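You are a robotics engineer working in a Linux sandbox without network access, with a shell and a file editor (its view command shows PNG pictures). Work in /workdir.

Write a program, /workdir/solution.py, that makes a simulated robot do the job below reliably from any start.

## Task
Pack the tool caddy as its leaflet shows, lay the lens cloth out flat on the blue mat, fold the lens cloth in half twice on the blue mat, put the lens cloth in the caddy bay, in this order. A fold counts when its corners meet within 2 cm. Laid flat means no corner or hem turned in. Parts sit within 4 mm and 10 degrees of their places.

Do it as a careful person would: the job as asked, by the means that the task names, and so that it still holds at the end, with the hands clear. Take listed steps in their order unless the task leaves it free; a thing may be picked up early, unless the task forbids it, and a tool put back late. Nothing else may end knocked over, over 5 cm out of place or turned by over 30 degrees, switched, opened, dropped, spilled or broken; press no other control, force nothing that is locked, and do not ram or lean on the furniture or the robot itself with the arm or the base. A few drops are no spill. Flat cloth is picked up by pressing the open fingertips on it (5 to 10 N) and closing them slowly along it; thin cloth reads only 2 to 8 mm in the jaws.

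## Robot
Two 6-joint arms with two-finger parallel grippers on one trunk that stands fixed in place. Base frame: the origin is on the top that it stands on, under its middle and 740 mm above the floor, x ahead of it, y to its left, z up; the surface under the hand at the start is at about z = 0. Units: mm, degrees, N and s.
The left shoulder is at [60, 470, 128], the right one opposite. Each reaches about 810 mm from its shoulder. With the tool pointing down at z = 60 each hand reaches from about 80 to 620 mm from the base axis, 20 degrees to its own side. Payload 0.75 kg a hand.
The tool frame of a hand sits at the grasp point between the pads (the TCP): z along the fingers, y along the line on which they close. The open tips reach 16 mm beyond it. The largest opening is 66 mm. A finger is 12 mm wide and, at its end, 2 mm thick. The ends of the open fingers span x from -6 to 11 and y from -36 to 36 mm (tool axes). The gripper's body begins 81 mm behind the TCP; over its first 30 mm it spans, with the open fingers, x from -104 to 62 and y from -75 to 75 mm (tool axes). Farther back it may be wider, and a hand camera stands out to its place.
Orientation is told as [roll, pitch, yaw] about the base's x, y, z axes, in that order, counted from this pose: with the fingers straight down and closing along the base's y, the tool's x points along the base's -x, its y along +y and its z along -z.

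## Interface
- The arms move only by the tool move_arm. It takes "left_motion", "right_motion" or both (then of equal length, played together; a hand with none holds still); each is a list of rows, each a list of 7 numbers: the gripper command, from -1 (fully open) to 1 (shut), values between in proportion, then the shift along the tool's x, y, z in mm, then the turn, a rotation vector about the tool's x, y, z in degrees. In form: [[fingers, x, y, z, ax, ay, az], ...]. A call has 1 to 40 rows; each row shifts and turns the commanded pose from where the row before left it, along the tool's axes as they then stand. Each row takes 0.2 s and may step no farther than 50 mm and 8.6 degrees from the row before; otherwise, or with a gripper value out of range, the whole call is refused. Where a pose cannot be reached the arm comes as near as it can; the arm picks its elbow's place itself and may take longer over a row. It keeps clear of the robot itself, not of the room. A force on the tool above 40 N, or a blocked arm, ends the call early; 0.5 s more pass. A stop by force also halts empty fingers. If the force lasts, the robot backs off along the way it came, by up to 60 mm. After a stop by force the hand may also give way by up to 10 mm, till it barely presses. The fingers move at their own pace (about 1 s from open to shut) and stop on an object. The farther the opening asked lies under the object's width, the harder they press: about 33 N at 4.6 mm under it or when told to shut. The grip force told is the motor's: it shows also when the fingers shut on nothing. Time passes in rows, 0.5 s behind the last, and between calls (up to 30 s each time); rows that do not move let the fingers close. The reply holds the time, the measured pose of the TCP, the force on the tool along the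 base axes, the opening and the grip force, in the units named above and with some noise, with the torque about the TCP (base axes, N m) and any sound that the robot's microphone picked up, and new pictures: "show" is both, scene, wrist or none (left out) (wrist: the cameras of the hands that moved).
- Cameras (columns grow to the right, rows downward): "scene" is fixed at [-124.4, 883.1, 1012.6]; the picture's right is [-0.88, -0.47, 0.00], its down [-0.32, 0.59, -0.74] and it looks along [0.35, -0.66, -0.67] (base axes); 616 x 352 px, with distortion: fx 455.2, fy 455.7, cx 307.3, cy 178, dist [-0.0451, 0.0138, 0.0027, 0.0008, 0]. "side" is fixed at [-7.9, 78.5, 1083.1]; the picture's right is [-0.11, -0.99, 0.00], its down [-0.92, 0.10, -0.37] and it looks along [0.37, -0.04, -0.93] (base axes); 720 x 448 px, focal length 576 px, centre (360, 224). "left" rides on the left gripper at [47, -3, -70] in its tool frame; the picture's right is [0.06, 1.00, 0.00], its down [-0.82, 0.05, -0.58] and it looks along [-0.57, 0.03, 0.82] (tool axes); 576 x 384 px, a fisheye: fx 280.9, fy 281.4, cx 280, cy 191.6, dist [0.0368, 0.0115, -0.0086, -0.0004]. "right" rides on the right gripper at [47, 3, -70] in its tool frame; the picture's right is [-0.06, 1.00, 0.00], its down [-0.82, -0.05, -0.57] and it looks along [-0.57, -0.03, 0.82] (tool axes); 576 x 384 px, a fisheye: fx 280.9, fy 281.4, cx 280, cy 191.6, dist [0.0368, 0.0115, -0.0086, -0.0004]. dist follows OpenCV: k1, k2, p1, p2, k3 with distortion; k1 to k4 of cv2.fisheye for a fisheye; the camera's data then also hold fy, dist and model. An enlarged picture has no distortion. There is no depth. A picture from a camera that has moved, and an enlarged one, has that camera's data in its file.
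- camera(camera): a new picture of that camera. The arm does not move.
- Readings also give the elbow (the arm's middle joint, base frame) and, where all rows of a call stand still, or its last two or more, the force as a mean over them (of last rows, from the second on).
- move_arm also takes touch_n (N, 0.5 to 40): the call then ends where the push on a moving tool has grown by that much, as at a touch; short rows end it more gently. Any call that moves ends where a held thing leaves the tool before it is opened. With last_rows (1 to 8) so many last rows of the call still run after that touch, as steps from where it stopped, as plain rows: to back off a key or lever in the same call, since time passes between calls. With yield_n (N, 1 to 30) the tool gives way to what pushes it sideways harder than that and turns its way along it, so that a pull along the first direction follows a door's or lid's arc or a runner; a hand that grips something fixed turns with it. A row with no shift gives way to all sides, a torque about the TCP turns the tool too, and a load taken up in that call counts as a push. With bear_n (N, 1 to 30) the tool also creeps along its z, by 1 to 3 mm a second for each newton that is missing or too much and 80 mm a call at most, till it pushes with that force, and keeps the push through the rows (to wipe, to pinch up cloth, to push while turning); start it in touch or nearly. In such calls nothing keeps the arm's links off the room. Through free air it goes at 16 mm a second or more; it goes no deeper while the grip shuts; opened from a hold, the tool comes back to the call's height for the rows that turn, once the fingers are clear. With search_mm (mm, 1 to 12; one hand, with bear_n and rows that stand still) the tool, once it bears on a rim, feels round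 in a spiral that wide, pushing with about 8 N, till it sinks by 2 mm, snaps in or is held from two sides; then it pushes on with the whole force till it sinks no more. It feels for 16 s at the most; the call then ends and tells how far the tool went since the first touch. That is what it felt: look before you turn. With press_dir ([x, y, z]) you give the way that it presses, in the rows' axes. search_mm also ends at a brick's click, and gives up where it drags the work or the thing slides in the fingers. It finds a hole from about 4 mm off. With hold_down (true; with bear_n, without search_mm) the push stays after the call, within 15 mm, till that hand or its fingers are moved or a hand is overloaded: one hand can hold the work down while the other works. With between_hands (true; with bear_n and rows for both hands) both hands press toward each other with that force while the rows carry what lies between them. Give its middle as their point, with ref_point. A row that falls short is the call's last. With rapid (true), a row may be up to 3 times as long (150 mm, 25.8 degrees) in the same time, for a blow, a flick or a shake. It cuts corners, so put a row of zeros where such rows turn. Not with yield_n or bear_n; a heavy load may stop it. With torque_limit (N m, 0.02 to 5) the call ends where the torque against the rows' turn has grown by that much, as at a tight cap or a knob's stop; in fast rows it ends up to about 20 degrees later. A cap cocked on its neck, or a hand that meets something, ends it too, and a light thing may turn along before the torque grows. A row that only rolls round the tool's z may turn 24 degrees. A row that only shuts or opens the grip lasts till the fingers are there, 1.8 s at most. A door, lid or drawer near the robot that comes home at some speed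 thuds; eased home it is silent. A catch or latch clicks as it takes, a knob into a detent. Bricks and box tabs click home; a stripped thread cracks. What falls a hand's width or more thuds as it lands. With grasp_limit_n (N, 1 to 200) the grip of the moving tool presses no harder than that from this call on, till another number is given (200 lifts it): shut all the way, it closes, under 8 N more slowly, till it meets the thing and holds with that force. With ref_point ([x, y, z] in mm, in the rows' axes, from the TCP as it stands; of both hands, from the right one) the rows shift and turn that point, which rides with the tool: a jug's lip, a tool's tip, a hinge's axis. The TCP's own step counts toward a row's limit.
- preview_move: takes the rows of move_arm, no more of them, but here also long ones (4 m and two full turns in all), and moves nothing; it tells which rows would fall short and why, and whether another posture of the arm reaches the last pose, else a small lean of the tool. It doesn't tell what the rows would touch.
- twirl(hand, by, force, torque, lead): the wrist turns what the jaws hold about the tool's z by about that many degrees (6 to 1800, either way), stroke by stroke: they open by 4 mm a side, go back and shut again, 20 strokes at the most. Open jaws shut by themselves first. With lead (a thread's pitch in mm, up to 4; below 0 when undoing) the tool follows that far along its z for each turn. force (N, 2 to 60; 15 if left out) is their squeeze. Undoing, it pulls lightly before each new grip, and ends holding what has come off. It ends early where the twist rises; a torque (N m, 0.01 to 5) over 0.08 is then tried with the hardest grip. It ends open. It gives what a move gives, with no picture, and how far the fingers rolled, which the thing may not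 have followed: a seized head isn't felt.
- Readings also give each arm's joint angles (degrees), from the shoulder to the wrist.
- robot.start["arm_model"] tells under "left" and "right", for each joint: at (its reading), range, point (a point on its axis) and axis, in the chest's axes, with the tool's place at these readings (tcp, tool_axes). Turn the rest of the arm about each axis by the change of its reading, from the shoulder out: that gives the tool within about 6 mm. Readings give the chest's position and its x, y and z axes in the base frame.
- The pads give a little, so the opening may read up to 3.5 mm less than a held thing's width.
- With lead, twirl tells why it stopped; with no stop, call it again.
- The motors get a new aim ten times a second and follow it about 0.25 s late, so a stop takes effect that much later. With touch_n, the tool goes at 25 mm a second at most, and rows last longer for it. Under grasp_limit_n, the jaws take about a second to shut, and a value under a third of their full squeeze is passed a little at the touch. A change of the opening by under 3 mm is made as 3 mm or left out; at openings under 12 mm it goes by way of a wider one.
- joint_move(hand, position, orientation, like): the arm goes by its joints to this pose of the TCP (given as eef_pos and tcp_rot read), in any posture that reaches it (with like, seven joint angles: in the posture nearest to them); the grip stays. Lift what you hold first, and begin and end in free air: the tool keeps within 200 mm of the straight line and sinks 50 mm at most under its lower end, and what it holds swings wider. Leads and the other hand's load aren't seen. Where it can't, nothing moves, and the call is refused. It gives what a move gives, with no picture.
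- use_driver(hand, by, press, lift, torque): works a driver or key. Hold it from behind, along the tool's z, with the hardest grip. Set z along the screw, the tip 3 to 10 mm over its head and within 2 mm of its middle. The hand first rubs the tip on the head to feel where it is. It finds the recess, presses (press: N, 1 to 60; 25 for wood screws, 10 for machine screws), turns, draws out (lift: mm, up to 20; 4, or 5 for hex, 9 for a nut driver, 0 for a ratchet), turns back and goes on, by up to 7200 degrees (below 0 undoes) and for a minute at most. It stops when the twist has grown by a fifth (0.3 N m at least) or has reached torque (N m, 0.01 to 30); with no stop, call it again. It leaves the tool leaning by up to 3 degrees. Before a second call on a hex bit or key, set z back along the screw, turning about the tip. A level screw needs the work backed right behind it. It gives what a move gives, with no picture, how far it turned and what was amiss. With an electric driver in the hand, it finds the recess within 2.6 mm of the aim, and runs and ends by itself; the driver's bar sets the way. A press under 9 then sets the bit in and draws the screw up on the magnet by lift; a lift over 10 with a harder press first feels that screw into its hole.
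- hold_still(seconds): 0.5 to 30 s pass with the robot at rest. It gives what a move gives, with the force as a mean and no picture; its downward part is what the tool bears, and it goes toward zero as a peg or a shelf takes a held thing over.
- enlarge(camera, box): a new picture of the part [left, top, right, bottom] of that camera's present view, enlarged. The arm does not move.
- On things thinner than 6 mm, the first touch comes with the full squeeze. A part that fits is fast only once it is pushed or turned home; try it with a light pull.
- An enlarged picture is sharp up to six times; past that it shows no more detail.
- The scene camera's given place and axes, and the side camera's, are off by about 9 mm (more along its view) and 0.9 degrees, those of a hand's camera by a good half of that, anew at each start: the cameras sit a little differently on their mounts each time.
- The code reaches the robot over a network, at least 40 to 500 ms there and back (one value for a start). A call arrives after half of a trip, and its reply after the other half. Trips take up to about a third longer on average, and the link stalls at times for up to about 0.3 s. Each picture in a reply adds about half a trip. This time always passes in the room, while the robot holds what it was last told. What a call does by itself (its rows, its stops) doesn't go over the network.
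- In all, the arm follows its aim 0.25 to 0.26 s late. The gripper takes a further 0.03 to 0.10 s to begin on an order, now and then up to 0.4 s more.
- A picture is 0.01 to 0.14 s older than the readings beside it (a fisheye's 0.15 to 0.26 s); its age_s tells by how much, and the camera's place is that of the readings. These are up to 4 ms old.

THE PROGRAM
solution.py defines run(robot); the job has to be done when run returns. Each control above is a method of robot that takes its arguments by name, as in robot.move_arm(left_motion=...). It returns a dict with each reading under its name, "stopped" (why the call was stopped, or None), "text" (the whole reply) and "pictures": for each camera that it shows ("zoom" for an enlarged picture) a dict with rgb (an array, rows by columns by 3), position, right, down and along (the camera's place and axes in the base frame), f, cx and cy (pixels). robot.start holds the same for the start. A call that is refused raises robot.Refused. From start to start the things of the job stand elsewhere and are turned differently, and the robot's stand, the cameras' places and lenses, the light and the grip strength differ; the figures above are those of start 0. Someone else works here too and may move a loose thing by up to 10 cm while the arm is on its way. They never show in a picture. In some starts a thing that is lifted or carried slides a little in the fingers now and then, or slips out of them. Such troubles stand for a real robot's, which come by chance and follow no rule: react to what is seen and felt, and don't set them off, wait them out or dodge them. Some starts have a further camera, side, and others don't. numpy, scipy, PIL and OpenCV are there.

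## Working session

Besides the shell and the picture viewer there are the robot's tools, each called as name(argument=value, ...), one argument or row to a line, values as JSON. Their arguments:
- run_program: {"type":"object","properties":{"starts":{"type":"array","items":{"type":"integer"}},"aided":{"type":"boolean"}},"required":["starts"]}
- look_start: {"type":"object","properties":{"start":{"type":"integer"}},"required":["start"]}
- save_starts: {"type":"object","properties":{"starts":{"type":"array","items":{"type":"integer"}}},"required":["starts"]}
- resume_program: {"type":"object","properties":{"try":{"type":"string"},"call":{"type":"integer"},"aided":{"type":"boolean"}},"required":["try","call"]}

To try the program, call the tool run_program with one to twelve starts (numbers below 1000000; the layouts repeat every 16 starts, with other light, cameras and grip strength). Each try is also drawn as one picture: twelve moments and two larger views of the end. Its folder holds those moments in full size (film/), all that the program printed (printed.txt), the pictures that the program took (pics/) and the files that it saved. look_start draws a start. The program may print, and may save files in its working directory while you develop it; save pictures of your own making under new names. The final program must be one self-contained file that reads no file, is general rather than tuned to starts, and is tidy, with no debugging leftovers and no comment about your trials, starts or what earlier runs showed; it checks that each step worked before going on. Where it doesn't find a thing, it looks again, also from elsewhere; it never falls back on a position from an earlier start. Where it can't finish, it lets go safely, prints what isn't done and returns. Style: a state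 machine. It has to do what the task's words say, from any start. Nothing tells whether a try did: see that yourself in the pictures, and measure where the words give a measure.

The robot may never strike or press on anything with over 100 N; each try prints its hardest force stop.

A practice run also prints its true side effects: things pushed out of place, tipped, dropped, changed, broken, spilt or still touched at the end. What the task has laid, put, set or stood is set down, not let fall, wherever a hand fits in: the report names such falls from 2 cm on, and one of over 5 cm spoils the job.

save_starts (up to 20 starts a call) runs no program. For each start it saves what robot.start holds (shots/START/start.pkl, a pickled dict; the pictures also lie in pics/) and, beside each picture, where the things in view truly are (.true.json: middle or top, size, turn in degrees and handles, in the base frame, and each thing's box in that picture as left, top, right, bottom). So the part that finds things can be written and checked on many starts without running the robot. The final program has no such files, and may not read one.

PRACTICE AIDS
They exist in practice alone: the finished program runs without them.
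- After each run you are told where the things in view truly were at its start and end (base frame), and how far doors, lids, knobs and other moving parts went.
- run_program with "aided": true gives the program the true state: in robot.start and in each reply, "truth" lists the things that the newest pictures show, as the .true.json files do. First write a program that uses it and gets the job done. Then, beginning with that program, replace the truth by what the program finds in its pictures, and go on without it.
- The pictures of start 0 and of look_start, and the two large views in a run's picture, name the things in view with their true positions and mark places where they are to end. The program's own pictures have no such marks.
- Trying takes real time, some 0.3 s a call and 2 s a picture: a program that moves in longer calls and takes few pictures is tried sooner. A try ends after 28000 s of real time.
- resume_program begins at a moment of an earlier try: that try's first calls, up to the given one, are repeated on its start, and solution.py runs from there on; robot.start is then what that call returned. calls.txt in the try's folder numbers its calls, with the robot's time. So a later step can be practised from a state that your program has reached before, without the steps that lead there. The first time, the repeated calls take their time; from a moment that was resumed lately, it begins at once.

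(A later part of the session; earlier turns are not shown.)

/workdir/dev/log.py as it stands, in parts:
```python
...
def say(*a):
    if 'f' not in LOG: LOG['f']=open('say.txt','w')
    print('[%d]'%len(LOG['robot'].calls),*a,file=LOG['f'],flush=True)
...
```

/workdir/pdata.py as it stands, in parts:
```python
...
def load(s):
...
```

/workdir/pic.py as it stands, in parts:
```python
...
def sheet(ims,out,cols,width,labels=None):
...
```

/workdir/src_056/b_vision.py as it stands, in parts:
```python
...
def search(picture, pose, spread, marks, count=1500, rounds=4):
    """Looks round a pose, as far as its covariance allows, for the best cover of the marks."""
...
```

```bash
cd /workdir && cat > tmp/f1m.py <<'E'
import sys,glob,re,numpy as np
def C(line):
    m=re.search(r'(-?\d+,-?\d+,-?\d+ ){4}open',line)
    return m and np.array([list(map(int,p.split(','))) for p in m[0].split()[:4]],float)
A=[]
for pre in sys.argv[1:]:
  for d in sorted(glob.glob('runs/'+pre+'*')):
    L=[l for l in open(d+'/say.txt') if 'why' not in l]
    try: i=[i for i,l in enumerate(L) if '>> fold_twice' in l][-1]; f=[j for j,l in enumerate(L) if '>> fold_once' in l][-1]
    except IndexError: continue
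    c=C([l for l in L[:f] if 'overview' in l][-1]); k=np.argsort(c[:,0]); n,f=k[:2],k[2:]; o=[n[c[n,1].argmax()],f[c[f,1].argmax()],f[c[f,1].argmin()],n[c[n,1].argmin()]]
    S=L[i:]
    try: S=S[:next(j for j,l in enumerate(S) if '>> stow' in l)]
    except StopIteration: continue
    b=C([l for l in L[:i] if 'overview' in l][-1])[o]; e=C([l for l in S if 'overview' in l][0])[o]; c=c[o]
    dg=np.linalg.norm(c[0,:2]-c[2,:2])-np.linalg.norm(c[1,:2]-c[3,:2])
    r=[dg,*(b[3]-b[0]),*(b[2]-b[1]),*(e[3]-e[0])[:2],*(e[2]-e[1])[:2],*((e[1]+e[2]-e[0]-e[3])/2)[:2]]
    A.append(r); print(d[-3:],'dg %3d | near %3d %3d z%2d far %3d %3d z%2d | F2 c3-c0 %3d %3d in-out %3d %3d top-bot %3d %3d'%tuple(r),[l.split('miss')[1].split()[0] for l in L[:i] if ' miss ' in l])
A=np.array(A); print(A.mean(0).round(1)); print(A.std(0).round(1)); np.set_printoptions(linewidth=150); print(np.corrcoef(A.T).round(1))
E
python3 tmp/f1m.py 055 056
```

```text
129 dg  12 | near   8 -14 z11 far  -1   6 z 5 | F2 c3-c0   4 -10 in-out  -3   1 top-bot   2  16 ['0,-3,0']
130 dg  11 | near   9  -4 z 8 far   7  -8 z 0 | F2 c3-c0  -2  -6 in-out  -7   8 top-bot   5   1 ['0,-5,0']
131 dg   2 | near  -3  -5 z 9 far  -1   4 z 9 | F2 c3-c0  -2  -4 in-out  -8   6 top-bot   5   4 ['0,-1,0']
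132 dg  -5 | near   3   2 z12 far   6 -13 z11 | F2 c3-c0  -1   4 in-out -14 -14 top-bot  -5   8 ['0,6,0']
133 dg -15 | near -11   3 z10 far -13  -8 z 5 | F2 c3-c0 -14   3 in-out   2  -1 top-bot   7  11 ['-5,0,0']
134 dg  17 | near  10  -4 z10 far   8   6 z15 | F2 c3-c0  12  -2 in-out  -4  17 top-bot   7   0 ['2,-1,0']
135 dg  18 | near  12  -2 z14 far  11   3 z11 | F2 c3-c0   3   0 in-out -15   7 top-bot   6   1 ['7,0,0']
136 dg  -9 | near  -3  11 z 6 far  -3  -3 z 8 | F2 c3-c0  -3  12 in-out -11   2 top-bot  -4  10 ['0,5,0']
137 dg  27 | near  15  -6 z16 far   3  18 z 5 | F2 c3-c0   9   5 in-out -18  25 top-bot -24 -14 ['4,6,0', '0,0,0']
138 dg -20 | near  -7   0 z 0 far -12   3 z-2 | F2 c3-c0  -4  -2 in-out  -9  -8 top-bot  -2  14 ['-4,-8,0']
139 dg  12 | near  11  -5 z15 far   4   7 z 3 | F2 c3-c0 -11  -9 in-out -16   3 top-bot  18   7 ['3,-3,0']
140 dg  11 | near  -5  -8 z12 far  -4  22 z 8 | F2 c3-c0 -13 -14 in-out  -6  20 top-bot  11   3 ['1,14,0']
141 dg   5 | near  10   6 z 7 far   8  -2 z10 | F2 c3-c0   1   4 in-out -13   5 top-bot   8   3 ['6,-1,0']
142 dg   0 | near  -4  -6 z 0 far  -2   0 z10 | F2 c3-c0  -1  -9 in-out   2   2 top-bot  -6   6 ['0,-4,0']
143 dg   5 | near   5  -8 z10 far   2   6 z10 | F2 c3-c0   6 -11 in-out  -6  14 top-bot  -7  -5 ['0,-3,0']
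144 dg -11 | near   0  -4 z 1 far -12   0 z 3 | F2 c3-c0  -8  -7 in-out  -2  -2 top-bot -20   5 ['-1,-6,0']
145 dg   6 | near  -1  -4 z 1 far  -9  12 z 0 | F2 c3-c0  -3  -6 in-out -12   6 top-bot  -4  -5 ['0,13,0']
146 dg   2 | near   5  -7 z16 far  -1   4 z10 | F2 c3-c0  -6  -9 in-out  -1   8 top-bot  -4   1 ['0,0,0']
147 dg   8 | near   2   1 z 1 far   0   6 z10 | F2 c3-c0  -9  -8 in-out -17   5 top-bot   8   3 ['4,5,0']
148 dg   9 | near  -1  -4 z10 far  -2  10 z 8 | F2 c3-c0 -17  -3 in-out -11  11 top-bot  16 -12 ['0,9,0']
149 dg   2 | near   5   8 z 0 far  -2   1 z11 | F2 c3-c0  -1   2 in-out -16   3 top-bot   4   4 ['0,8,0']
150 dg   0 | near   8  -3 z10 far   1   7 z 0 | F2 c3-c0  -1  -1 in-out  -2   5 top-bot  -6   3 ['0,6,0']
151 dg -13 | near   0  -6 z13 far   0  -8 z14 | F2 c3-c0   2  -1 in-out -32   4 top-bot   0  -2 ['1,-4,0']
152 dg  -4 | near  -5   1 z11 far   2   3 z 8 | F2 c3-c0  -9   1 in-out -11   7 top-bot   2   4 ['0,7,0']
[ 3.2  2.6 -2.4  8.5 -0.4  3.2  7.2 -2.8 -3.  -9.6  5.6  0.7  2.9]
[11.5  6.7  5.5  5.2  6.3  7.9  4.5  7.   6.1  7.5  8.1  9.8  7. ]
[[ 1.   0.7 -0.4  0.4  0.6  0.6  0.1  0.3 -0.2 -0.1  0.7  0.1 -0.5]
 [ 0.7  1.  -0.2  0.4  0.7  0.2  0.1  0.6  0.  -0.2  0.4 -0.1 -0.3]
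 [-0.4 -0.2  1.  -0.4 -0.  -0.4  0.1 -0.2  0.8 -0.2 -0.4  0.1  0.2]
 [ 0.4  0.4 -0.4  1.   0.5  0.1  0.2  0.1  0.  -0.2  0.4  0.1 -0.3]
 [ 0.6  0.7 -0.   0.5  1.  -0.1  0.5  0.5  0.1 -0.3  0.3  0.2 -0.3]
 [ 0.6  0.2 -0.4  0.1 -0.1  1.  -0.2 -0.  -0.4  0.1  0.7  0.  -0.4]
 [ 0.1  0.1  0.1  0.2  0.5 -0.2  1.   0.3  0.1 -0.3  0.2  0.2 -0.2]
 [ 0.3  0.6 -0.2  0.1  0.5 -0.   0.3  1.   0.2 -0.1  0.2 -0.4 -0.1]
 [-0.2  0.   0.8  0.   0.1 -0.4  0.1  0.2  1.  -0.3 -0.2 -0.2  0. ]
 [-0.1 -0.2 -0.2 -0.2 -0.3  0.1 -0.3 -0.1 -0.3  1.  -0.  -0.1  0.3]
 [ 0.7  0.4 -0.4  0.4  0.3  0.7  0.2  0.2 -0.2 -0.   1.   0.  -0.7]
 [ 0.1 -0.1  0.1  0.1  0.2  0.   0.2 -0.4 -0.2 -0.1  0.   1.   0.2]
 [-0.5 -0.3  0.2 -0.3 -0.3 -0.4 -0.2 -0.1  0.   0.3 -0.7  0.2  1. ]]
```

```bash
cd /workdir && cat > tmp/op.py <<'E'
import sys,glob,re
for pre in sys.argv[1:]:
  for d in sorted(glob.glob('runs/'+pre+'*')):
    L=[l for l in open(d+'/say.txt') if 'why' not in l]
    st='';out=[]
    for l in L:
        m=re.search(r'>> (\w+)',l)
        if m: st=m[1]
        if st in('fold_once','fold_twice','stow'):
            if re.search(r'\] +pinch ',l): out.append(st[-4:]+':'+','.join(a+b for a,b in re.findall(r'([lr]) at \S+ G\d+ o(\S+)',l)))
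            if 'swept' in l and st=='fold_twice': out.append('sw'+','.join(re.findall(r' o(\S+)',l)))
            if 'lifts clear' in l: out.append(l.split()[-1][0])
    print(d[5:8],d[-3:],' '.join(out))
E
python3 tmp/op.py 054 055 056; python3 res.py 054 | cut -c1-260
```

```text
054 117 once:r1.6,l2.2 sw1.6,2.6 wice:l1.6,r2.2 F sw2.2,4.5 wice:l2.2,r2.2 F
054 118 once:l1.8,r1.8 sw3.5,2.0 wice:l3.3,r2.0 F sw5.1,4.2 wice:l2.4,r2.4 F sw2.4,3.3 wice:l2.4,r3.1 F
054 119 once:r2.2,l1.9 sw1.6,2.2 wice:l1.6,r2.2 F sw4.3,4.3 wice:l4.0,r2.5 T stow:r1.2
054 120 once:r2.1,l1.8 sw3.0,4.8 wice:l3.0,r3.3 T stow:r1.8
054 121 once:r1.9,l1.6 sw1.9,1.9 wice:l1.9,r1.9 F sw2.9,2.2 wice:l2.9,r1.9 F sw2.6,2.6 wice:l2.6,r2.6 T stow:r2.2
054 122 once:l2.0,r1.8 sw2.0,4.2 wice:l2.0,r1.8 T stow:r1.8
054 123 once:r2.0,l2.0 sw1.7,2.4 wice:l1.7,r1.7 F sw1.7,1.7 wice:l1.7,r1.7 F sw1.7,2.7 wice:l1.7,r1.7 F sw2.0,4.1 wice:l1.7,r3.1 F
054 124 once:l2.0,r1.7 sw3.5,5.6 wice:l3.5,r2.0 F sw3.2,2.9 wice:l3.2,r2.3 F sw6.2,2.3 wice:l3.9,r2.3 F sw2.9,2.3 wice:l2.9,r2.3 T
054 125 once:r2.0,l2.3 sw3.3,3.3 wice:l2.0,r2.6 T stow:r3.0
054 126 
054 127 once:r1.8,l2.2 sw1.9,4.0 wice:l1.9,r1.8 F sw5.0,2.2 wice:l2.9,r2.2 F sw2.6,2.2 wice:l2.4,r2.2 T stow:r2.1
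054 128 once:r1.8,l1.8 sw2.1,1.8 wice:l2.1,r1.8 F sw2.4,1.8 wice:l2.4,r1.8 F sw2.4,2.4 wice:l2.4,r2.1 F sw6.6,2.1 wice:l6.6,r2.1 F
055 129 once:l2.0,r1.4 sw3.8,3.5 wice:l3.5,r2.3 T stow:r4.1
055 130 once:l1.8,r1.6 sw2.8,2.3 wice:l2.5,r2.3 T stow:r1.6
055 131 once:r2.0,l2.2 sw3.4,2.0 wice:l3.1,r2.0 T stow:r2.8
055 132 once:r2.0,l1.8 sw3.4,2.4 wice:l2.8,r2.2 T stow:r2.4
055 133 once:r1.6,l1.2 sw2.4,8.4 sw2.2 wice:l2.2,r2.2 T stow:r2.0
055 134 once:l1.9,r1.8 sw8.0,3.6 sw3.0 wice:l2.8,r2.5 T stow:r2.9
055 135 once:r1.8,l2.1 sw2.4,3.8 wice:l2.1,r1.8 T stow:r2.1
055 136 once:r2.0,l2.2 sw3.4,1.7 wice:l2.8,r2.0 T stow:r2.8
055 137 once:r1.6,l2.2 sw6.8,5.6 wice:l6.7,r1.6 F sw2.8,1.8 wice:l2.6,r1.8 T stow:r3.2
055 138 once:l1.8,r1.8 sw2.8,2.8 wice:l2.5,r2.2 T stow:r3.0
055 139 once:r1.9,l1.8 sw1.8,5.2 wice:l1.6,r1.6 T stow:r1.6
055 140 once:l2.2,r1.9 sw3.4,4.3 wice:l3.4,r2.2 T stow:r3.4
056 141 once:r1.6,l2.1 sw1.9,3.1 wice:l1.9,r3.1 T stow:r1.8
056 142 once:r1.7,l2.0 sw3.0,2.0 wice:l2.6,r2.0 T stow:r2.6
056 143 once:r1.7,l2.3 sw3.2,3.6 wice:l2.1,r1.7 T stow:r3.8
056 144 once:r1.5,l6.5 sw2.3,2.3 wice:l1.9,r2.3 T stow:r1.5
056 145 once:l1.8,r2.1 sw4.5,3.1 wice:l3.8,r2.4 T stow:r2.4
056 146 once:l1.8,r1.8 sw6.5,1.8 wice:l2.5,r1.8 T stow:r2.0
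056 147 once:r1.8,l2.0 sw1.8,4.5 wice:l1.8,r1.8 T stow:r2.0
056 148 once:r1.9,l1.9 sw1.8,2.8 wice:l1.8,r2.2 T stow:r1.6
056 149 once:r2.4,l2.0 sw2.9,1.9 wice:l2.2,r1.9 T stow:r1.9
056 150 once:l2.0,r1.7 sw3.0,1.7 wice:l2.6,r1.7 T stow:r2.6
056 151 once:r2.0,l2.0 sw2.0,3.1 wice:l2.0,r3.1 T stow:r1.7
056 152 once:r1.8,l1.8 sw2.8,1.8 wice:l2.8,r1.8 T stow:r1.8
17 0.98 n-7,49 | F1 0,2,7 1,1,11 | X | F1 2,-1,8 0,6,16 | X | F1 6,-1,7 12,-3,20 | F1 6,-1,7 12,-3,20 | F1 6,-1,7 12,-3,20 | [341] FAILED the cloth could not be folded a secon
18 0.96 F1 5,-6,8 1,0,2 | n-7,13 | F1 5,-6,8 -4,6,1 | X | F1 7,-8,7 -9,23,10 | X | F1 8,-9,7 -10,25,7 | X | F1 8,-9,7 -16,22,9 | F1 8,-9,7 -16,22,9 | [349] FAILED the cloth could not be folded a secon
19 0.97 F1 -2,-7,10 -2,3,11 | X | F1 0,-10,10 -5,13,9 | F2 z7 3,-7,12 1,-18,6 -12,-11,16 (18/18) | end z12 -1,-12,20 -6,-26,11 -21,-6,23 (26/27)
20 0.99 F1 -3,0,4 0,3,9 | F2 z6 11,-1,9 -2,4,16 -9,2,19 (20/22) | end z14 10,-19,16 -6,-7,22 -23,6,24 (41/42) | n18,0 | end z14 10,-19,16 -6,-6,23 -23,7,24 (42/42)
21 0.97 F1 2,-7,11 6,-4,11 | X | F1 5,-9,11 5,1,9 | X | F1 8,-9,12 6,3,6 | F2 z4 -6,-6,11 -1,0,13 -36,-20,34 (41/50) | end z11 -9,-6,15 -3,-7,20 -32,-14,37 (34/43)
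22 0.99 n15,57 | F1 2,-4,13 0,6,10 | F2 z3 8,-4,10 4,8,15 -12,2,14 (20/21) | end z8 4,-6,12 4,4,19 -9,-1,18 (13/15)
23 0.95 F1 6,4,12 2,-2,10 | X | F1 10,0,11 3,2,9 | X | F1 11,0,11 -2,-2,7 | X | F1 12,-1,11 19,5,18 | X | F1 12,0,11 6,5,24 | [322] FAILED the cloth could not be folded a secon
24 0.98 F1 -2,-1,4 1,11,8 | X | F1 1,-3,5 1,7,5 | X | F1 1,-3,4 2,5,4 | X | F1 3,-2,6 5,4,1 | F2 z4 0,-2,5 42,11,10 2,-9,22 (44/46) | [341] FAILED the corners of the cloth's second fol
25 0.97 n8,19 | F1 -1,-2,13 1,14,11 | F2 z3 5,-3,10 -1,-3,13 -16,-20,18 (27/29) | end z8 4,-5,15 -1,-8,16 -14,-20,23 (24/28)
26 None [277] FAILED a part for the caddy cannot be found | [316] FAILED the cloth could not be brought within
27 0.97 F1 4,7,10 4,4,11 | X | F1 6,3,12 0,12,11 | X | F1 7,3,13 7,16,15 | F2 z3 9,3,9 12,11,5 -4,-6,22 (23/28) | end z8 5,4,13 12,10,13 -7,-5,27 (24/27)
28 0.98 F1 13,2,6 9,2,9 | X | F1 14,2,6 8,16,3 | X | F1 15,2,6 16,12,0 | X | F1 15,2,6 11,13,0 | X | F1 15,2,6 11,18,0 | [330] FAILED the cloth could not be folded a secon
```

```bash
cd /workdir && cat > tmp/op2.py <<'E'
import sys,glob,re
R=[]
for pre in sys.argv[1:]:
  for d in sorted(glob.glob('runs/'+pre+'*')):
    L=[l for l in open(d+'/say.txt') if 'why' not in l]
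    i=[i for i,l in enumerate(L) if '>> fold_twice' in l]
    if not i: continue
    S=L[i[0]:]
    try:
        p=next(l for l in S if ' press ' in l); s=next(l for l in S if 'swept' in l); pl=next(l for l in S if ' plan ' in l); f=next(l for l in S if 'fitted' in l); pi=next(l for l in S if re.search(r'\] +pinch ',l)); ld=[l for l in S if 'lead l' in l][0]
    except StopIteration: continue
    c=re.search(r'((-?\d+,-?\d+,-?\d+ ){4})open',ld)[1].split(); c=sorted([list(map(int,x.split(','))) for x in c],key=lambda x:-x[0])[:2]; c.sort(key=lambda x:x[2])
    R.append((float(re.search(r' o(\S+)',s)[1]),d[5:8],d[-3:],re.search(r'press l (.*?) r ',p)[1],re.search(r"\('l', (.*?)\)",pl)[1],f.split('fitted')[1].strip(),re.search(r'l at (\S+)',pi)[1],c))
for r in sorted(R,key=lambda r:(r[1]=='054',r[0])): print(*r)
E
python3 tmp/op2.py 054 055 056; grep -n "tilt" dev/x1[01].py dev/full.py dev/log.py | cut -c1-330
```

```text
dev/full.py:28:spy(Hands,'press',lambda h,r,st,*a:say('    press',*['%s F%s off %s tilt %s'%(a.side[0],ints(a.force),(a.pose-h.holds[a].pose(s))[:3,3].round(1),step_between(h.holds[a].pose(s),a.pose)[3:5].round(1)) for a,(s,) in st.items()]))
dev/full.py:48:                T=g.tool(p.part.pose); extra=f'at {p.part.pose[:3,3].round(1)} yaw {yaw_of(T@frame(rotation=POINTING_DOWN)):.0f} lean {180-tilt_of(T):.0f} open {g.opening:.0f}'Traceback (most recent call last):
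  File "/workdir/tmp/op2.py", line 13, in <module>
    R.append((float(re.search(r' o(\S+)',s)[1]),d[5:8],d[-3:],re.search(r'press l (.*?) r ',p)[1],re.search(r"\('l', (.*?)\)",pl)[1],f.split('fitted')[1].strip(),re.search(r'l at (\S+)',pi)[1],c))
                                                                                                  ~~~~~~~~~~~~~~~~~~~~~~~~~~~~~~~^^^
TypeError: 'NoneType' object is not subscriptable
```

```bash
cd /workdir && sed -i "s/pl=next(l for l in S if ' plan ' in l)/pl=next(l for l in S if ' plan 0' in l)/" tmp/op2.py && python3 tmp/op2.py 054 055 056; sed -n 1,40p dev/full.py | cut -c1-400
```

```text
1.8 055 139 F-7,5,7 off [ 3.1 -3.   1.1] tilt [0.4 0.8] -1, -28 [ 3.  -0.5] G28 aside 50 450,66,2 [[472, 111, 3], [476, 118, 6]]
1.8 056 147 F-8,5,7 off [ 4.8 -2.5  1. ] tilt [0.7 0.6] -1, -28 [1.5 1. ] G28 aside 50 443,69,2 [[467, 113, 3], [467, 119, 13]]
1.8 056 148 F-6,5,8 off [ 3.4 -4.7  1.4] tilt [0.4 0.5] -1, -28 [ 0.5 -0.5] G28 aside 50 437,73,2 [[464, 112, 3], [462, 122, 11]]
1.9 056 141 F-7,5,7 off [ 4.1 -2.2  2.2] tilt [0.5 0.5] -1, -28 [-1.  2.] G28 aside 50 451,63,2 [[470, 111, 4], [478, 109, 14]]
2.0 056 151 F-8,6,9 off [ 4.3 -3.7  1.5] tilt [0.5 0.5] -1, -28 [ 2.9 -2.6] G28 aside 50 444,64,2 [[469, 118, 3], [469, 110, 17]]
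2.3 056 144 F-8,6,8 off [ 3.3 -1.3  2.5] tilt [0.6 0.5] -1, -20 [-1.  2.] G28 aside 50 447,122,2 [[477, 173, 5], [465, 173, 8]]
2.4 055 133 F-6,5,8 off [ 4.6 -3.   1.1] tilt [0.5 0.6] -1, -20 [-2.  -0.1] G28 aside 50 414,128,2 [[445, 184, 4], [432, 176, 9]]
2.4 055 135 F-6,5,11 off [ 2.5 -1.2  2.2] tilt [0.2 0.4] -1, -28 [1.5 1. ] G28 aside 50 447,68,2 [[464, 115, 3], [475, 118, 14]]
2.8 055 130 F-6,5,7 off [ 3.9 -2.3  2.3] tilt [0.7 0.9] -1, -28 [ 4.  -0.5] G28 aside 50 440,15,2 [[469, 59, 3], [462, 67, 3]]
2.8 055 138 F-6,6,7 off [ 1.6 -1.6 -1.4] tilt [0.4 0.6] -1, -28 [-5.6  4.9] G28 aside 50 436,23,2 [[456, 72, 5], [468, 69, 7]]
2.8 056 152 F-7,6,8 off [ 3.5 -5.2  1.4] tilt [0.4 0.7] -1, -28 [ 3.  -0.6] G28 aside 50 447,62,2 [[470, 109, 3], [472, 112, 11]]
2.9 056 149 F-6,5,7 off [ 1.1 -1.7  1.1] tilt [0.3 0.5] -1, -20 [3.  0.9] G28 aside 50 433,115,2 [[459, 163, 3], [457, 164, 14]]
3.0 056 142 F-7,6,7 off [ 4.2 -4.8  1.6] tilt [0.8 0.7] -1, -24 [ 4.  -0.3] G28 aside 50 457,52,2 [[487, 101, 3], [485, 101, 13]]
3.0 056 150 F-8,6,6 off [ 4.4 -1.7  2.2] tilt [0.4 0.9] -1, -32 [ 3.  -0.1] G28 aside 50 448,17,2 [[475, 67, 3], [474, 60, 3]]
3.2 056 143 F-7,6,8 off [ 2.6 -1.7  1.4] tilt [0.4 0.5] -1, -28 [1.5 1. ] G28 aside 50 447,68,2 [[470, 110, 4], [472, 116, 14]]
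3.4 055 131 F-6,7,11 off [ 1.3 -1.1  2. ] tilt [0.7 0.6] -1, -20 [1.5 0.9] G28 aside 50 449,60,2 [[476, 105, 3], [475, 109, 12]]
3.4 055 132 F-6,5,8 off [ 2.9 -3.7  1. ] tilt [0.5 0.6] -1, -28 [ 1.6 -1.4] G28 aside 50 431,71,2 [[456, 127, 3], [462, 114, 14]]
3.4 055 136 F-7,6,8 off [ 5.9 -7.1  0.9] tilt [0.6 0.8] -1, -28 [-1.1  2. ] G28 aside 50 441,66,2 [[470, 117, 6], [467, 114, 14]]
3.4 055 140 F-6,5,8 off [ 3.5 -1.8  1.9] tilt [0.8 0.9] -1, -24 [ 6.4 -1.8] G28 aside 50 444,63,2 [[470, 91, 3], [466, 113, 11]]
3.8 055 129 F-7,7,8 off [ 3.8 -4.8  1.5] tilt [0.4 0.5] -1, -24 [ 3.  -1.6] G28 aside 50 443,5,2 [[470, 56, 5], [469, 62, 10]]
4.5 056 145 F-8,7,6 off [ 3.5 -1.3  0.7] tilt [0.7 0.6] -1, -28 [ 3.  -1.4] G28 aside 50 433,23,2 [[462, 65, 3], [453, 77, 3]]
6.5 056 146 F-8,7,7 off [ 3.1 -4.1  2.1] tilt [0.7 0.5] -1, -24 [3.  0.9] G28 aside 50 442,7,2 [[469, 58, 3], [468, 62, 13]]
6.8 055 137 F-7,7,7 off [ 1.9 -1.8  2.8] tilt [0.2 0.5] -1, -28 [0.6 2. ] G28 aside 50 441,71,2 [[461, 112, 3], [469, 118, 12]]
8.0 055 134 F-7,7,8 off [ 2.3 -0.7  2.2] tilt [0.4 0.6] -1, -24 [-1.9  2.1] G28 aside 50 448,10,2 [[467, 52, 3], [475, 58, 18]]
1.6 054 117 F-6,5,9 off [ 1.9 -2.7  1.3] tilt [0.5 0.3] -1, -16 [2. 1.] G25 aside 50 442,121,2 [[462, 166, 3], [463, 167, 14]]
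1.6 054 119 F-8,7,8 off [ 2.5 -2.7  2. ] tilt [0.4 0.5] -1, -28 [ 3.5 -0.5] G25 aside 50 447,64,2 [[469, 109, 3], [467, 112, 14]]
1.7 054 123 F-4,3,7 off [ 4.  -2.4  1.5] tilt [0.3 0.8] -1, -32 [ 2.  -0.5] G25 aside 50 454,54,2 [[473, 105, 3], [475, 103, 13]]
1.9 054 121 F-7,7,10 off [ 2.3 -1.8  1.6] tilt [0.1 0.6] -1, -24 [1. 1.] G25 aside 50 450,61,2 [[468, 111, 3], [474, 107, 14]]
1.9 054 127 F-7,6,8 off [ 2.6 -2.1  1.7] tilt [0.7 0.4] -1, -24 [2.  0.9] G25 aside 50 449,66,2 [[468, 109, 3], [472, 113, 14]]
2.0 054 122 F-7,7,10 off [ 3.  -3.5  1.5] tilt [0.4 0.8] -1, -28 [-1.5 -0.4] G25 aside 50 443,16,2 [[466, 58, 3], [466, 64, 13]]
2.1 054 128 F-8,6,8 off [ 4.  -3.   1.6] tilt [0.4 0.7] -1, -28 [1. 1.] G25 aside 50 458,111,2 [[475, 156, 3], [484, 158, 12]]
3.0 054 120 F-6,5,9 off [ 2.8 -2.3  0.7] tilt [0.4 0.6] -1, -20 [ 3.4 -1.6] G25 aside 50 452,53,2 [[474, 101, 3], [474, 104, 12]]
3.3 054 125 F-6,5,9 off [2.9 1.2 1.1] tilt [0.4 0.5] -1, -28 [1. 1.] G25 aside 50 450,72,2 [[473, 106, 3], [474, 120, 14]]
3.5 054 118 F-7,7,7 off [ 1.4 -1.5  1.9] tilt [0.6 0.6] -1, -28 [0.5 1. ] G25 aside 50 446,16,2 [[471, 60, 5], [467, 66, 6]]
3.5 054 124 F-7,6,8 off [ 2.2 -2.2  1.3] tilt [0.5 0.6] -1, -28 [1.1 0.9] G25 aside 50 451,63,2 [[474, 100, 3], [475, 111, 11]]
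def spy(cls,name,show):
    f=getattr(cls,name)
    def g(self,*a,**k):
        r=f(self,*a,**k)
        try: show(self,r,*a)
        except Exception: say('spy',name,traceback.format_exc()[-200:])
        return r
    g.__name__=name; setattr(cls,name,g)
def ints(v): return ','.join('%d'%round(x) for x in np.ravel(v))
def true_cloth(w):
    for name,kw,r in LOG['robot'].calls[::-1][:3]:
        c=truth(r,'lens cloth')
        if c:
            maty=round((w.mat[1,3]-40)/50)*50+40; C=apply(w.mat@inverse(upright(370,maty)),np.array(c[0]['own_corners'],float))
            return C,c[0]['lies_open'],c[0]['top_z']
def cloth_line(w):
    t=true_cloth(w); return '' if t is None else ' '.join(ints(p) for p in t[0])+' open %.2f top %d'%t[1:]
def held_line(p,r,picture):
    g=p.grasp; say('    held in_hand',(inverse(PADS)@g.in_hand)[:3,3].round(1),g.in_hand[:3,2].round(3),'open',p.arm.opening,'off',p.offset.round(1))
    LOG['robot'].note('held',p.part.pocket,picture.tool,picture.camera,g.in_hand.copy())
spy(Packing,'see_held',held_line)
spy(Packing,'see_caddy',lambda p,r,*a:say('    caddy',r and (r.matches,round(r.share,2),r.change.round(1)),'bias',((p.bias@p.arm.pose)-p.arm.pose)[:3,3].round(1)))
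spy(Packing,'observe',lambda p,r,*a:say('    seen',r,' '.join('%.2f'%q.score for q in p.loose)))
spy(Body,'settle',lambda b,r,arm,pose:say('    settle',r,(arm.pose-pose)[:3,3].round(1),step_between(arm.pose,pose)[3:].round(1)))
spy(Cloth,'overview',lambda c,o,*a:(say('  overview area %.3f in view %.2f'%(o.area/CLOTH**2,o.in_view),'| true',cloth_line(c.place)),LOG['robot'].note('outline',o.points.astype(np.float32),true_cloth(c.place))))
spy(Pinch,'fitted',lambda q,r,*a:say('    fitted',r if r is None else (r.anchor-q.anchor)[:2].round(1),'G%.0f aside %.0f'%(q.depth,q.aside)))
spy(Hands,'plan',lambda h,r,*a:say('  plan',r,r is not None and [(x.arm.side[0],x.side,int(x.lean)) for x in h.holds.values()]))
spy(Hands,'press',lambda h,r,st,*a:say('    press',*['%s F%s off %s tilt %s'%(a.side[0],ints(a.force),(a.pose-h.holds[a].pose(s))[:3,3].round(1),step_between(h.holds[a].pose(s),a.pose)[3:5].round(1)) for a,(s,) in st.items()]))
spy(Hands,'pinch',lambda h,r,ps:say('    pinch',*['%s at %s G%d o%.1f'%(a.side[0],ints(p.anchor),p.depth,a.opening) for a,p in ps.items()]))
def lead_line(h,r,tracks,*a):
    if 'pictures' in h.place.reply and h.place.reply['pictures'] or len(next(iter(tracks.values())))==1 and next(iter(tracks.values()))[0].point[2]>200:
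        say('    lead',*['%s %s o%.1f F%s'%(a.side[0],ints(a.tip),a.opening,ints(a.force)) for a in tracks],'|',cloth_line(h.place) if h.place.reply['pictures'] else '')
spy(Hands,'lead',lead_line)
def drive(w,p,c,state):
    while state:
        name=state.__name__; owner=state.__self__; t0=time.process_time()
        if owner is c or name=='choose': w.robot.note('state',name); snap(w)
        if owner is c: say('>>',name)
        try: state=state()
        except Failed as e:
```

```bash
cd /workdir && cat > tmp/op3.py <<'E'
import sys,glob,re,numpy as np
def C(line):
    m=re.search(r'(-?\d+,-?\d+,-?\d+ ){4}open',line)
    return m and np.array([list(map(int,p.split(','))) for p in m[0].split()[:4]],float)
R=[]
for pre in sys.argv[1:]:
  for d in sorted(glob.glob('runs/'+pre+'*')):
    L=[l for l in open(d+'/say.txt') if 'why' not in l]
    i=[i for i,l in enumerate(L) if '>> fold_twice' in l][0]; f=[j for j,l in enumerate(L) if '>> fold_once' in l][-1]
    c=C([l for l in L[:f] if 'overview' in l][-1]); k=np.argsort(c[:,0]); n,f=k[:2],k[2:]; o=[n[c[n,1].argmax()],f[c[f,1].argmax()],f[c[f,1].argmin()],n[c[n,1].argmin()]]
    S=L[i:]; s=next(j for j,l in enumerate(S) if 'swept' in l); two=[l for l in S[s:] if 'lead l' in l and C(l) is not None][:2]
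    b=C([l for l in L[:i] if 'overview' in l][-1])[o]
    an=np.array(list(map(int,re.search(r'l at (\S+)',''.join(S))[1].split(','))))
    out='depth out %d in %d'%(b[1,0]-an[0],b[2,0]-an[0])
    for l in two:
        tip=np.array(list(map(int,re.search(r'lead l (\S+)',l)[1].split(',')))); a=C(l)[o]-tip
        out+=' | tip %3d out %3d,%3d,%3d in %3d,%3d,%3d'%(tip[0]-an[0],*a[1],*a[2])
    R.append((float(re.search(r' o(\S+)',S[s])[1]),d[-3:],re.search(r'\[(\d+)\]',two[0])[1],out))
for r in sorted(R): print(*r)
E
python3 tmp/op3.py 055 056; cat m.py | head -30
```

```text
1.8 139 290 depth out 22 in 26 | tip  -9 out   5, 30, 24 in   1, 39, 28 | tip -23 out  -2, 31, 24 in  -7, 41, 26
1.8 147 273 depth out 24 in 24 | tip -10 out  23, 27, -9 in  11, 45, 16 | tip -22 out  18, 29,  8 in   1, 46, 18
1.8 148 353 depth out 27 in 25 | tip -12 out   9, 27,  9 in   1, 39, 21 | tip -23 out   5, 27, 12 in  -8, 38, 19
1.9 141 308 depth out 19 in 27 | tip -10 out  14, 39,  9 in  15, 33, 15 | tip -20 out   7, 39, 14 in   9, 33, 19
2.0 151 405 depth out 25 in 25 | tip -12 out  27, 31,  4 in   5, 33, 31 | tip -26 out  24, 33, 10 in  -4, 34, 31
2.3 144 354 depth out 30 in 18 | tip -12 out  19, 42,  8 in  10, 43, 18 | tip -22 out  13, 42, 14 in  -1, 43, 22
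2.4 133 510 depth out 31 in 18 | tip -10 out  34, 32, -5 in   8, 47, 10 | tip -20 out  33, 32,  5 in  -2, 47, 12
2.4 135 321 depth out 17 in 28 | tip -10 out   6, 31, 17 in -10, 35, 19 | tip -23 out  -2, 32, 17 in -16, 36, 14
2.8 130 281 depth out 22 in 29 | tip  -8 out  17, 32,  1 in   4, 38,  6 | tip -25 out  17, 28,  1 in   0, 39,  7
2.8 138 326 depth out 32 in 20 | tip -10 out  15, 45,  7 in   8, 36, 25 | tip -18 out  10, 47, 12 in   1, 37, 25
2.8 152 403 depth out 23 in 25 | tip -12 out  26, 30,  2 in  17, 44, 13 | tip -25 out  23, 32,  9 in   9, 47, 14
2.9 149 361 depth out 26 in 24 | tip -10 out  24, 29,  0 in   6, 32, 22 | tip -25 out  22, 36, -2 in  -2, 32, 22
3.0 142 306 depth out 30 in 28 | tip -12 out  27, 30,  6 in  18, 40, 16 | tip -27 out  23, 30, 13 in  10, 42, 20
3.0 150 321 depth out 26 in 27 | tip -10 out  17, 34, -4 in   8, 45,  9 | tip -26 out  17, 35,  1 in   5, 46, 11
3.2 143 275 depth out 23 in 25 | tip -11 out  21, 18, -5 in   6, 43, 17 | tip -24 out  21, 21, -2 in   0, 43, 19
3.4 131 289 depth out 27 in 26 | tip -10 out  23, 26, -1 in  19, 37, 11 | tip -24 out  21, 29,  5 in  11, 41, 15
3.4 132 249 depth out 25 in 31 | tip -10 out  20, 43, -1 in  17, 29,  2 | tip -23 out  17, 45,  5 in  14, 32,  2
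3.4 136 352 depth out 29 in 26 | tip -12 out  17, 33,  0 in  22, 30,  1 | tip -22 out  13, 35, 10 in  19, 32, 13
3.4 140 291 depth out 26 in 22 | tip -11 out  14, 22,  0 in   8, 46, 16 | tip -29 out  14, 23,  4 in  -2, 48, 15
3.8 129 306 depth out 27 in 26 | tip -10 out  28, 37, -4 in  23, 44,  8 | tip -25 out  29, 35,  5 in  16, 46, 13
4.5 145 333 depth out 29 in 20 | tip  -9 out  17, 25, -3 in  12, 38,  5 | tip -24 out  16, 26,  2 in   3, 43,  6
6.5 146 298 depth out 27 in 26 | tip -10 out  30, 29, -4 in   2, 46, 22 | tip -25 out  29, 27,  7 in  -9, 48, 18
6.8 137 343 depth out 20 in 28 | tip -11 out  15, 28,-10 in  13, 35,  5 | tip -23 out  42, 14,-37 in   9, 34, 11
8.0 134 247 depth out 19 in 27 | tip -11 out  21, 26,  0 in   9, 45, 18 | tip -21 out  18, 26,  1 in  -5, 47, 19
"""m.py cols width run:call[:cam] ... -> tmp/a.png"""
import sys,pic
L={}; ims=[]; lab=[]
for a in sys.argv[3:]:
    run,n,*cam=a.split(':')
    if run not in L: L[run]=pic.load(run)
    for c,p in L[run][1][int(n)-1][2]['pictures'].items():
        if not cam or c.startswith(cam[0]): ims.append(pic.rgb(p)); lab.append(a.replace('_start','/'))
pic.sheet(ims,'tmp/a.png',int(sys.argv[1]),int(sys.argv[2]),lab)
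```

```bash
cd /workdir && PYTHONPATH=.:$PYTHONPATH python3 m.py 4 480 055_start139:290:l 056_start147:273:l 056_start148:353:l 056_start151:405:l 056_start141:308:l 056_start142:306:l 056_start150:321:l 055_start131:289:l
```

```text
(no output)
```

View /workdir/tmp/a.png

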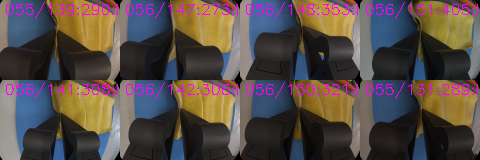

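```bash
cd /workdir && cat > tmp/crop.py <<'E'
import sys,pic,cv2,numpy as np
ims=[];lab=[]
for a in sys.argv[1:]:
    run,n=a.split(':')
    p=pic.load(run)[1][int(n)-1][2]['pictures']['left']
    ims.append(cv2.resize(np.ascontiguousarray(pic.rgb(p)[0:200,170:410]),None,fx=1.6,fy=1.6,interpolation=cv2.INTER_CUBIC)); lab.append(run[-3:])
pic.sheet(ims,'tmp/a.png',4,1500,lab)
E
PYTHONPATH=.:$PYTHONPATH python3 tmp/crop.py 055_start139:290 056_start147:273 056_start148:353 056_start151:405 056_start141:308 056_start142:306 056_start150:321 055_start131:289
```

```text
(no output)
```

View /workdir/tmp/a.png

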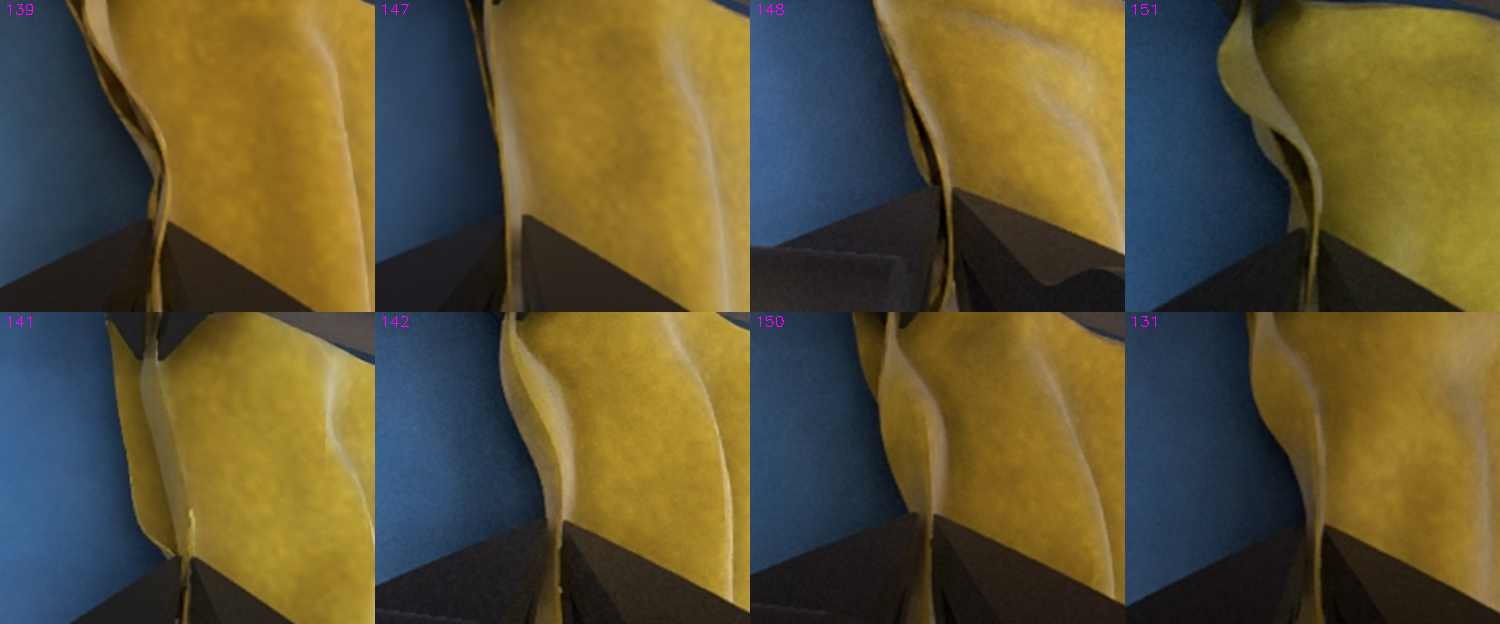

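```bash
cd /workdir && cat >> tmp/f1m.py <<'E'
sk=A[:,5]-A[:,2]; s=(A[:,1]+A[:,4])/2
X=np.c_[np.ones(len(A)),A[:,0],s]; w=np.linalg.lstsq(X,sk,rcond=None)[0]; print('skew = %.1f + %.2f dg + %.2f s'%tuple(w),'res',(sk-X@w).std().round(1))
X=X[:,:2]
for n,y in (('skew',sk),('s',s),('F2skew',A[:,10]-A[:,8]),('mean e',(A[:,5]+A[:,2])/2),('F2 mean e',(A[:,10]+A[:,8])/2)):
    w=np.linalg.lstsq(X,y,rcond=None)[0]; print(n,w.round(2),(y-X@w).std().round(1))
E
python3 tmp/f1m.py 054 055 056 | tail -6; python3 tmp/f1m.py 055 056 | tail -6; python3 tmp/sk2.py 056 | tail -14
```

```text
skew = 3.7 + 1.02 dg + -1.17 s res 7.3
skew [4.21 0.6 ] 8.8
s [-0.44  0.36] 4.1
F2skew [6.19 0.65] 8.1
mean e [0.31 0.12] 3.7
F2 mean e [0.69 0.21] 4.3
skew = 3.6 + 1.11 dg + -1.36 s res 7.3
skew [3.72 0.59] 9.2
s [-0.12  0.38] 4.1
F2skew [6.54 0.63] 8.3
mean e [0.03 0.11] 3.5
F2 mean e [0.71 0.19] 4.0
056 141 L 1032:-17 T 0123:+9 0123:+2 0123:+7 S 0123:+4
056 142 L 1032:-25 T 0123:+5 0123:+0
056 143 L 1032:-16 T 0123:+4
056 144 L 1032:-47 T 0123:-25 T 1032:-11 1032:-7 1032:-7
056 145 L 1032:-68 T 1032:-42 T 0123:+8 0123:+4
056 146 L 1032:-35 T 0123:+13 0123:+2
056 147 L 1032:-39 T 0123:+11 0123:+5
056 148 L 1032:-52 T 0123:+17 0123:+9 0123:+6
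056 149 L 1032:-32 T 1032:+12 T 0123:+12 0123:+7 0123:+1
056 150 L 1032:-38 T 0123:+14 0123:+7 0123:+0
056 151 L 1032:-11 T 0123:+2 0123:-6 S 0123:+4 S 0123:+18 0123:+14 S 0123:+19 T 1032:-13 S 1032:-9
056 152 L 1032:-7 T 0123:+2 0123:-2
```

```bash
cd /workdir && for d in runs/055_* runs/056_*; do echo -n "${d: -3} "; grep -v why $d/say.txt | sed -n '/>> check_second_fold/,/<< check_second_fold/p' | grep -E "miss|<<" | sed -E 's/.*miss (\S+) at (\S+) lower (\S+).*/miss \1 at \2 lower \3/; s/.*shape (\S+) \S+ (\[.*\]).*/shape \1 \2/' | tr '\n' ' '; echo; done > tmp/miss.txt; python3 res.py 055 056 | grep -o -E "F2 z[0-9]+ \S+ \S+ \S+ \S+" | paste tmp/miss.txt -
```

```text
129 miss 3,10,0 at 253,47,0 lower 228,6 shape 274,7 [130.1 136. ] 	F2 z5 -4,-10,5 -3,12,16 -6,11,15 (22/24)
130 miss -12,0,0 at 248,45,0 lower 224,3 shape 273,5 [124.2 127.2] 	F2 z3 2,-6,6 -1,2,20 -8,-6,21 (10/20)
131 miss -10,-5,0 at 258,18,0 lower 236,60 shape 291,56 [125.1 128.6] 	F2 z6 2,-4,10 0,5,14 -8,-1,18 (10/14)
132 miss 1,-12,0 at 244,13,0 lower 219,54 shape 275,53 [124.1 130.7] 	F2 z3 1,4,4 13,3,16 -1,17,13 (19/20)
133 miss 16,3,0 at 220,151,0 lower 198,108 shape 256,113 [123.6 119.8] 	F2 z1 14,3,5 -1,12,8 1,13,17 (17/20)
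134 miss -11,-6,0 at 259,-33,0 lower 237,10 shape 290,4 [121.5 127.3] 	F2 z3 -12,-2,7 -11,8,10 -15,-9,17 (17/22)
135 miss 10,0,0 at 252,107,0 lower 227,66 shape 282,62 [124.6 125.7] 	F2 z3 -3,0,11 0,5,13 -15,-2,15 (16/19)
136 miss -16,-2,0 at 250,11,0 lower 225,52 shape 276,55 [125.6 130.8] 	F2 z3 3,12,3 11,17,17 0,15,13 (20/24)
137 miss -35,3,0 at 251,109,0 lower 225,68 shape 258,66 [132.8 127.8] 	F2 z4 -9,5,12 29,1,19 11,-24,21 (38/38)
138 miss 11,10,0 at 240,51,0 lower 217,8 shape 276,10 [121.2 131.5] 	F2 z3 4,-2,3 9,9,12 0,17,13 (19/21)
139 miss -13,0,0 at 259,102,0 lower 235,61 shape 293,55 [132.  125.2] 	F2 z3 11,-9,11 -5,4,15 -21,1,13 (33/33)
140 miss -11,0,0 at 255,102,0 lower 229,61 shape 289,56 [122.2 132.1] 	F2 z3 13,-14,10 -2,6,3 -8,-14,21 (25/27)
141 miss -6,0,0 at 259,99,0 lower 235,57 shape 291,51 [123.9 124.7] 	
142 miss -24,-1,0 at 262,18,0 lower 242,62 shape 283,57 [128.3 124.6] 	
143 miss -20,-6,0 at 255,19,0 lower 232,61 shape 278,55 [125.3 123.7] 	
144 miss -27,-2,0 at 254,70,0 lower 229,112 shape 272,112 [129.4 127.2] 	
145 miss -31,-5,0 at 245,-34,0 lower 220,7 shape 258,8 [126.8 128.9] 	
146 miss -14,-6,0 at 250,-34,0 lower 227,8 shape 276,6 [125.2 129.1] 	
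147 miss -13,0,0 at 252,104,0 lower 227,62 shape 282,58 [128.9 127.4] 	
148 miss -20,0,0 at 250,111,0 lower 225,69 shape 275,62 [135.  129.4] 	
149 miss -14,-7,0 at 240,69,0 lower 217,111 shape 271,107 [130.9 129. ] 	
150 miss -29,-7,0 at 254,-27,0 lower 232,16 shape 273,10 [128.8 129.3] 	
151 miss -16,1,0 at 256,105,0 lower 230,64 shape 285,57 [125.4 124.7] 	
152 miss -14,-6,0 at 254,19,0 lower 231,61 shape 284,61 [127.1 133.7] 	
```

```bash
cd /workdir && A=""; for s in 142 145 150 146 143 152; do n=$(grep -v why runs/056_start$s/say.txt | sed -n '/>> check_second_fold/,/<< check_second_fold/p' | grep overview | head -1 | sed -E 's/^\[([0-9]+)\].*/\1/'); A="$A 056_start$s:$n"; done; echo $A; cat > tmp/crop2.py <<'E'
import sys,pic,cv2,numpy as np
ims=[];lab=[]
for a in sys.argv[1:]:
    run,n=a.split(':')
    p=next(iter(pic.load(run)[1][int(n)-1][2]['pictures'].values()))
    ims.append(cv2.resize(np.ascontiguousarray(pic.rgb(p)[20:220,160:420]),None,fx=2,fy=2,interpolation=cv2.INTER_CUBIC)); lab.append(run[-3:])
pic.sheet(ims,'tmp/a.png',3,1500,lab)
E
PYTHONPATH=.:$PYTHONPATH python3 tmp/crop2.py $A
```

```text
056_start142:321 056_start145:348 056_start150:336 056_start146:313 056_start143:290 056_start152:418
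```

View /workdir/tmp/a.png

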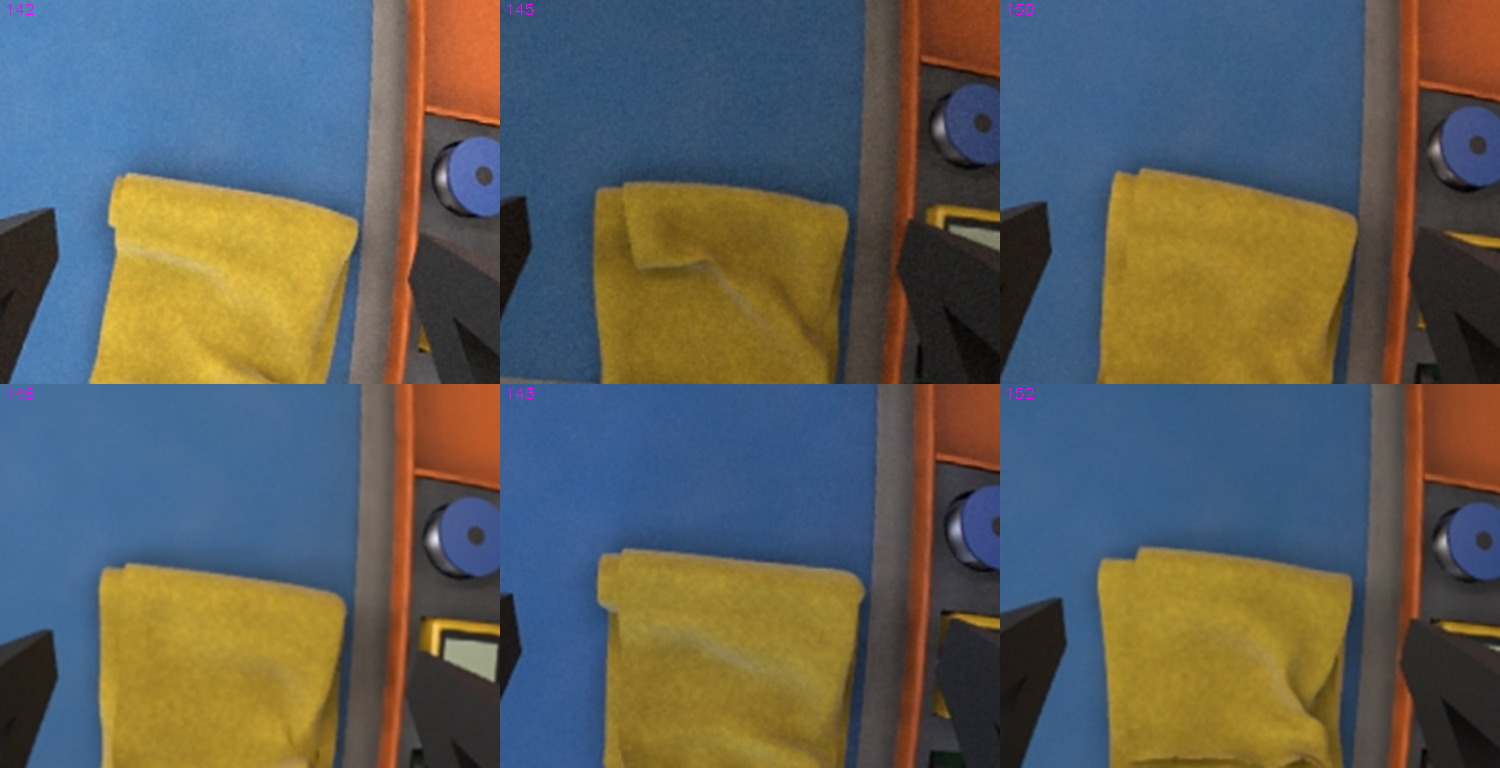

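```bash
cd /workdir && sed -i 's/\[20:220,160:420\]/[90:340,150:430]/' tmp/crop2.py && PYTHONPATH=.:$PYTHONPATH python3 tmp/crop2.py 056_start142:321 056_start145:348 056_start150:336 056_start146:313 056_start143:290 056_start152:418
```

```text
(no output)
```

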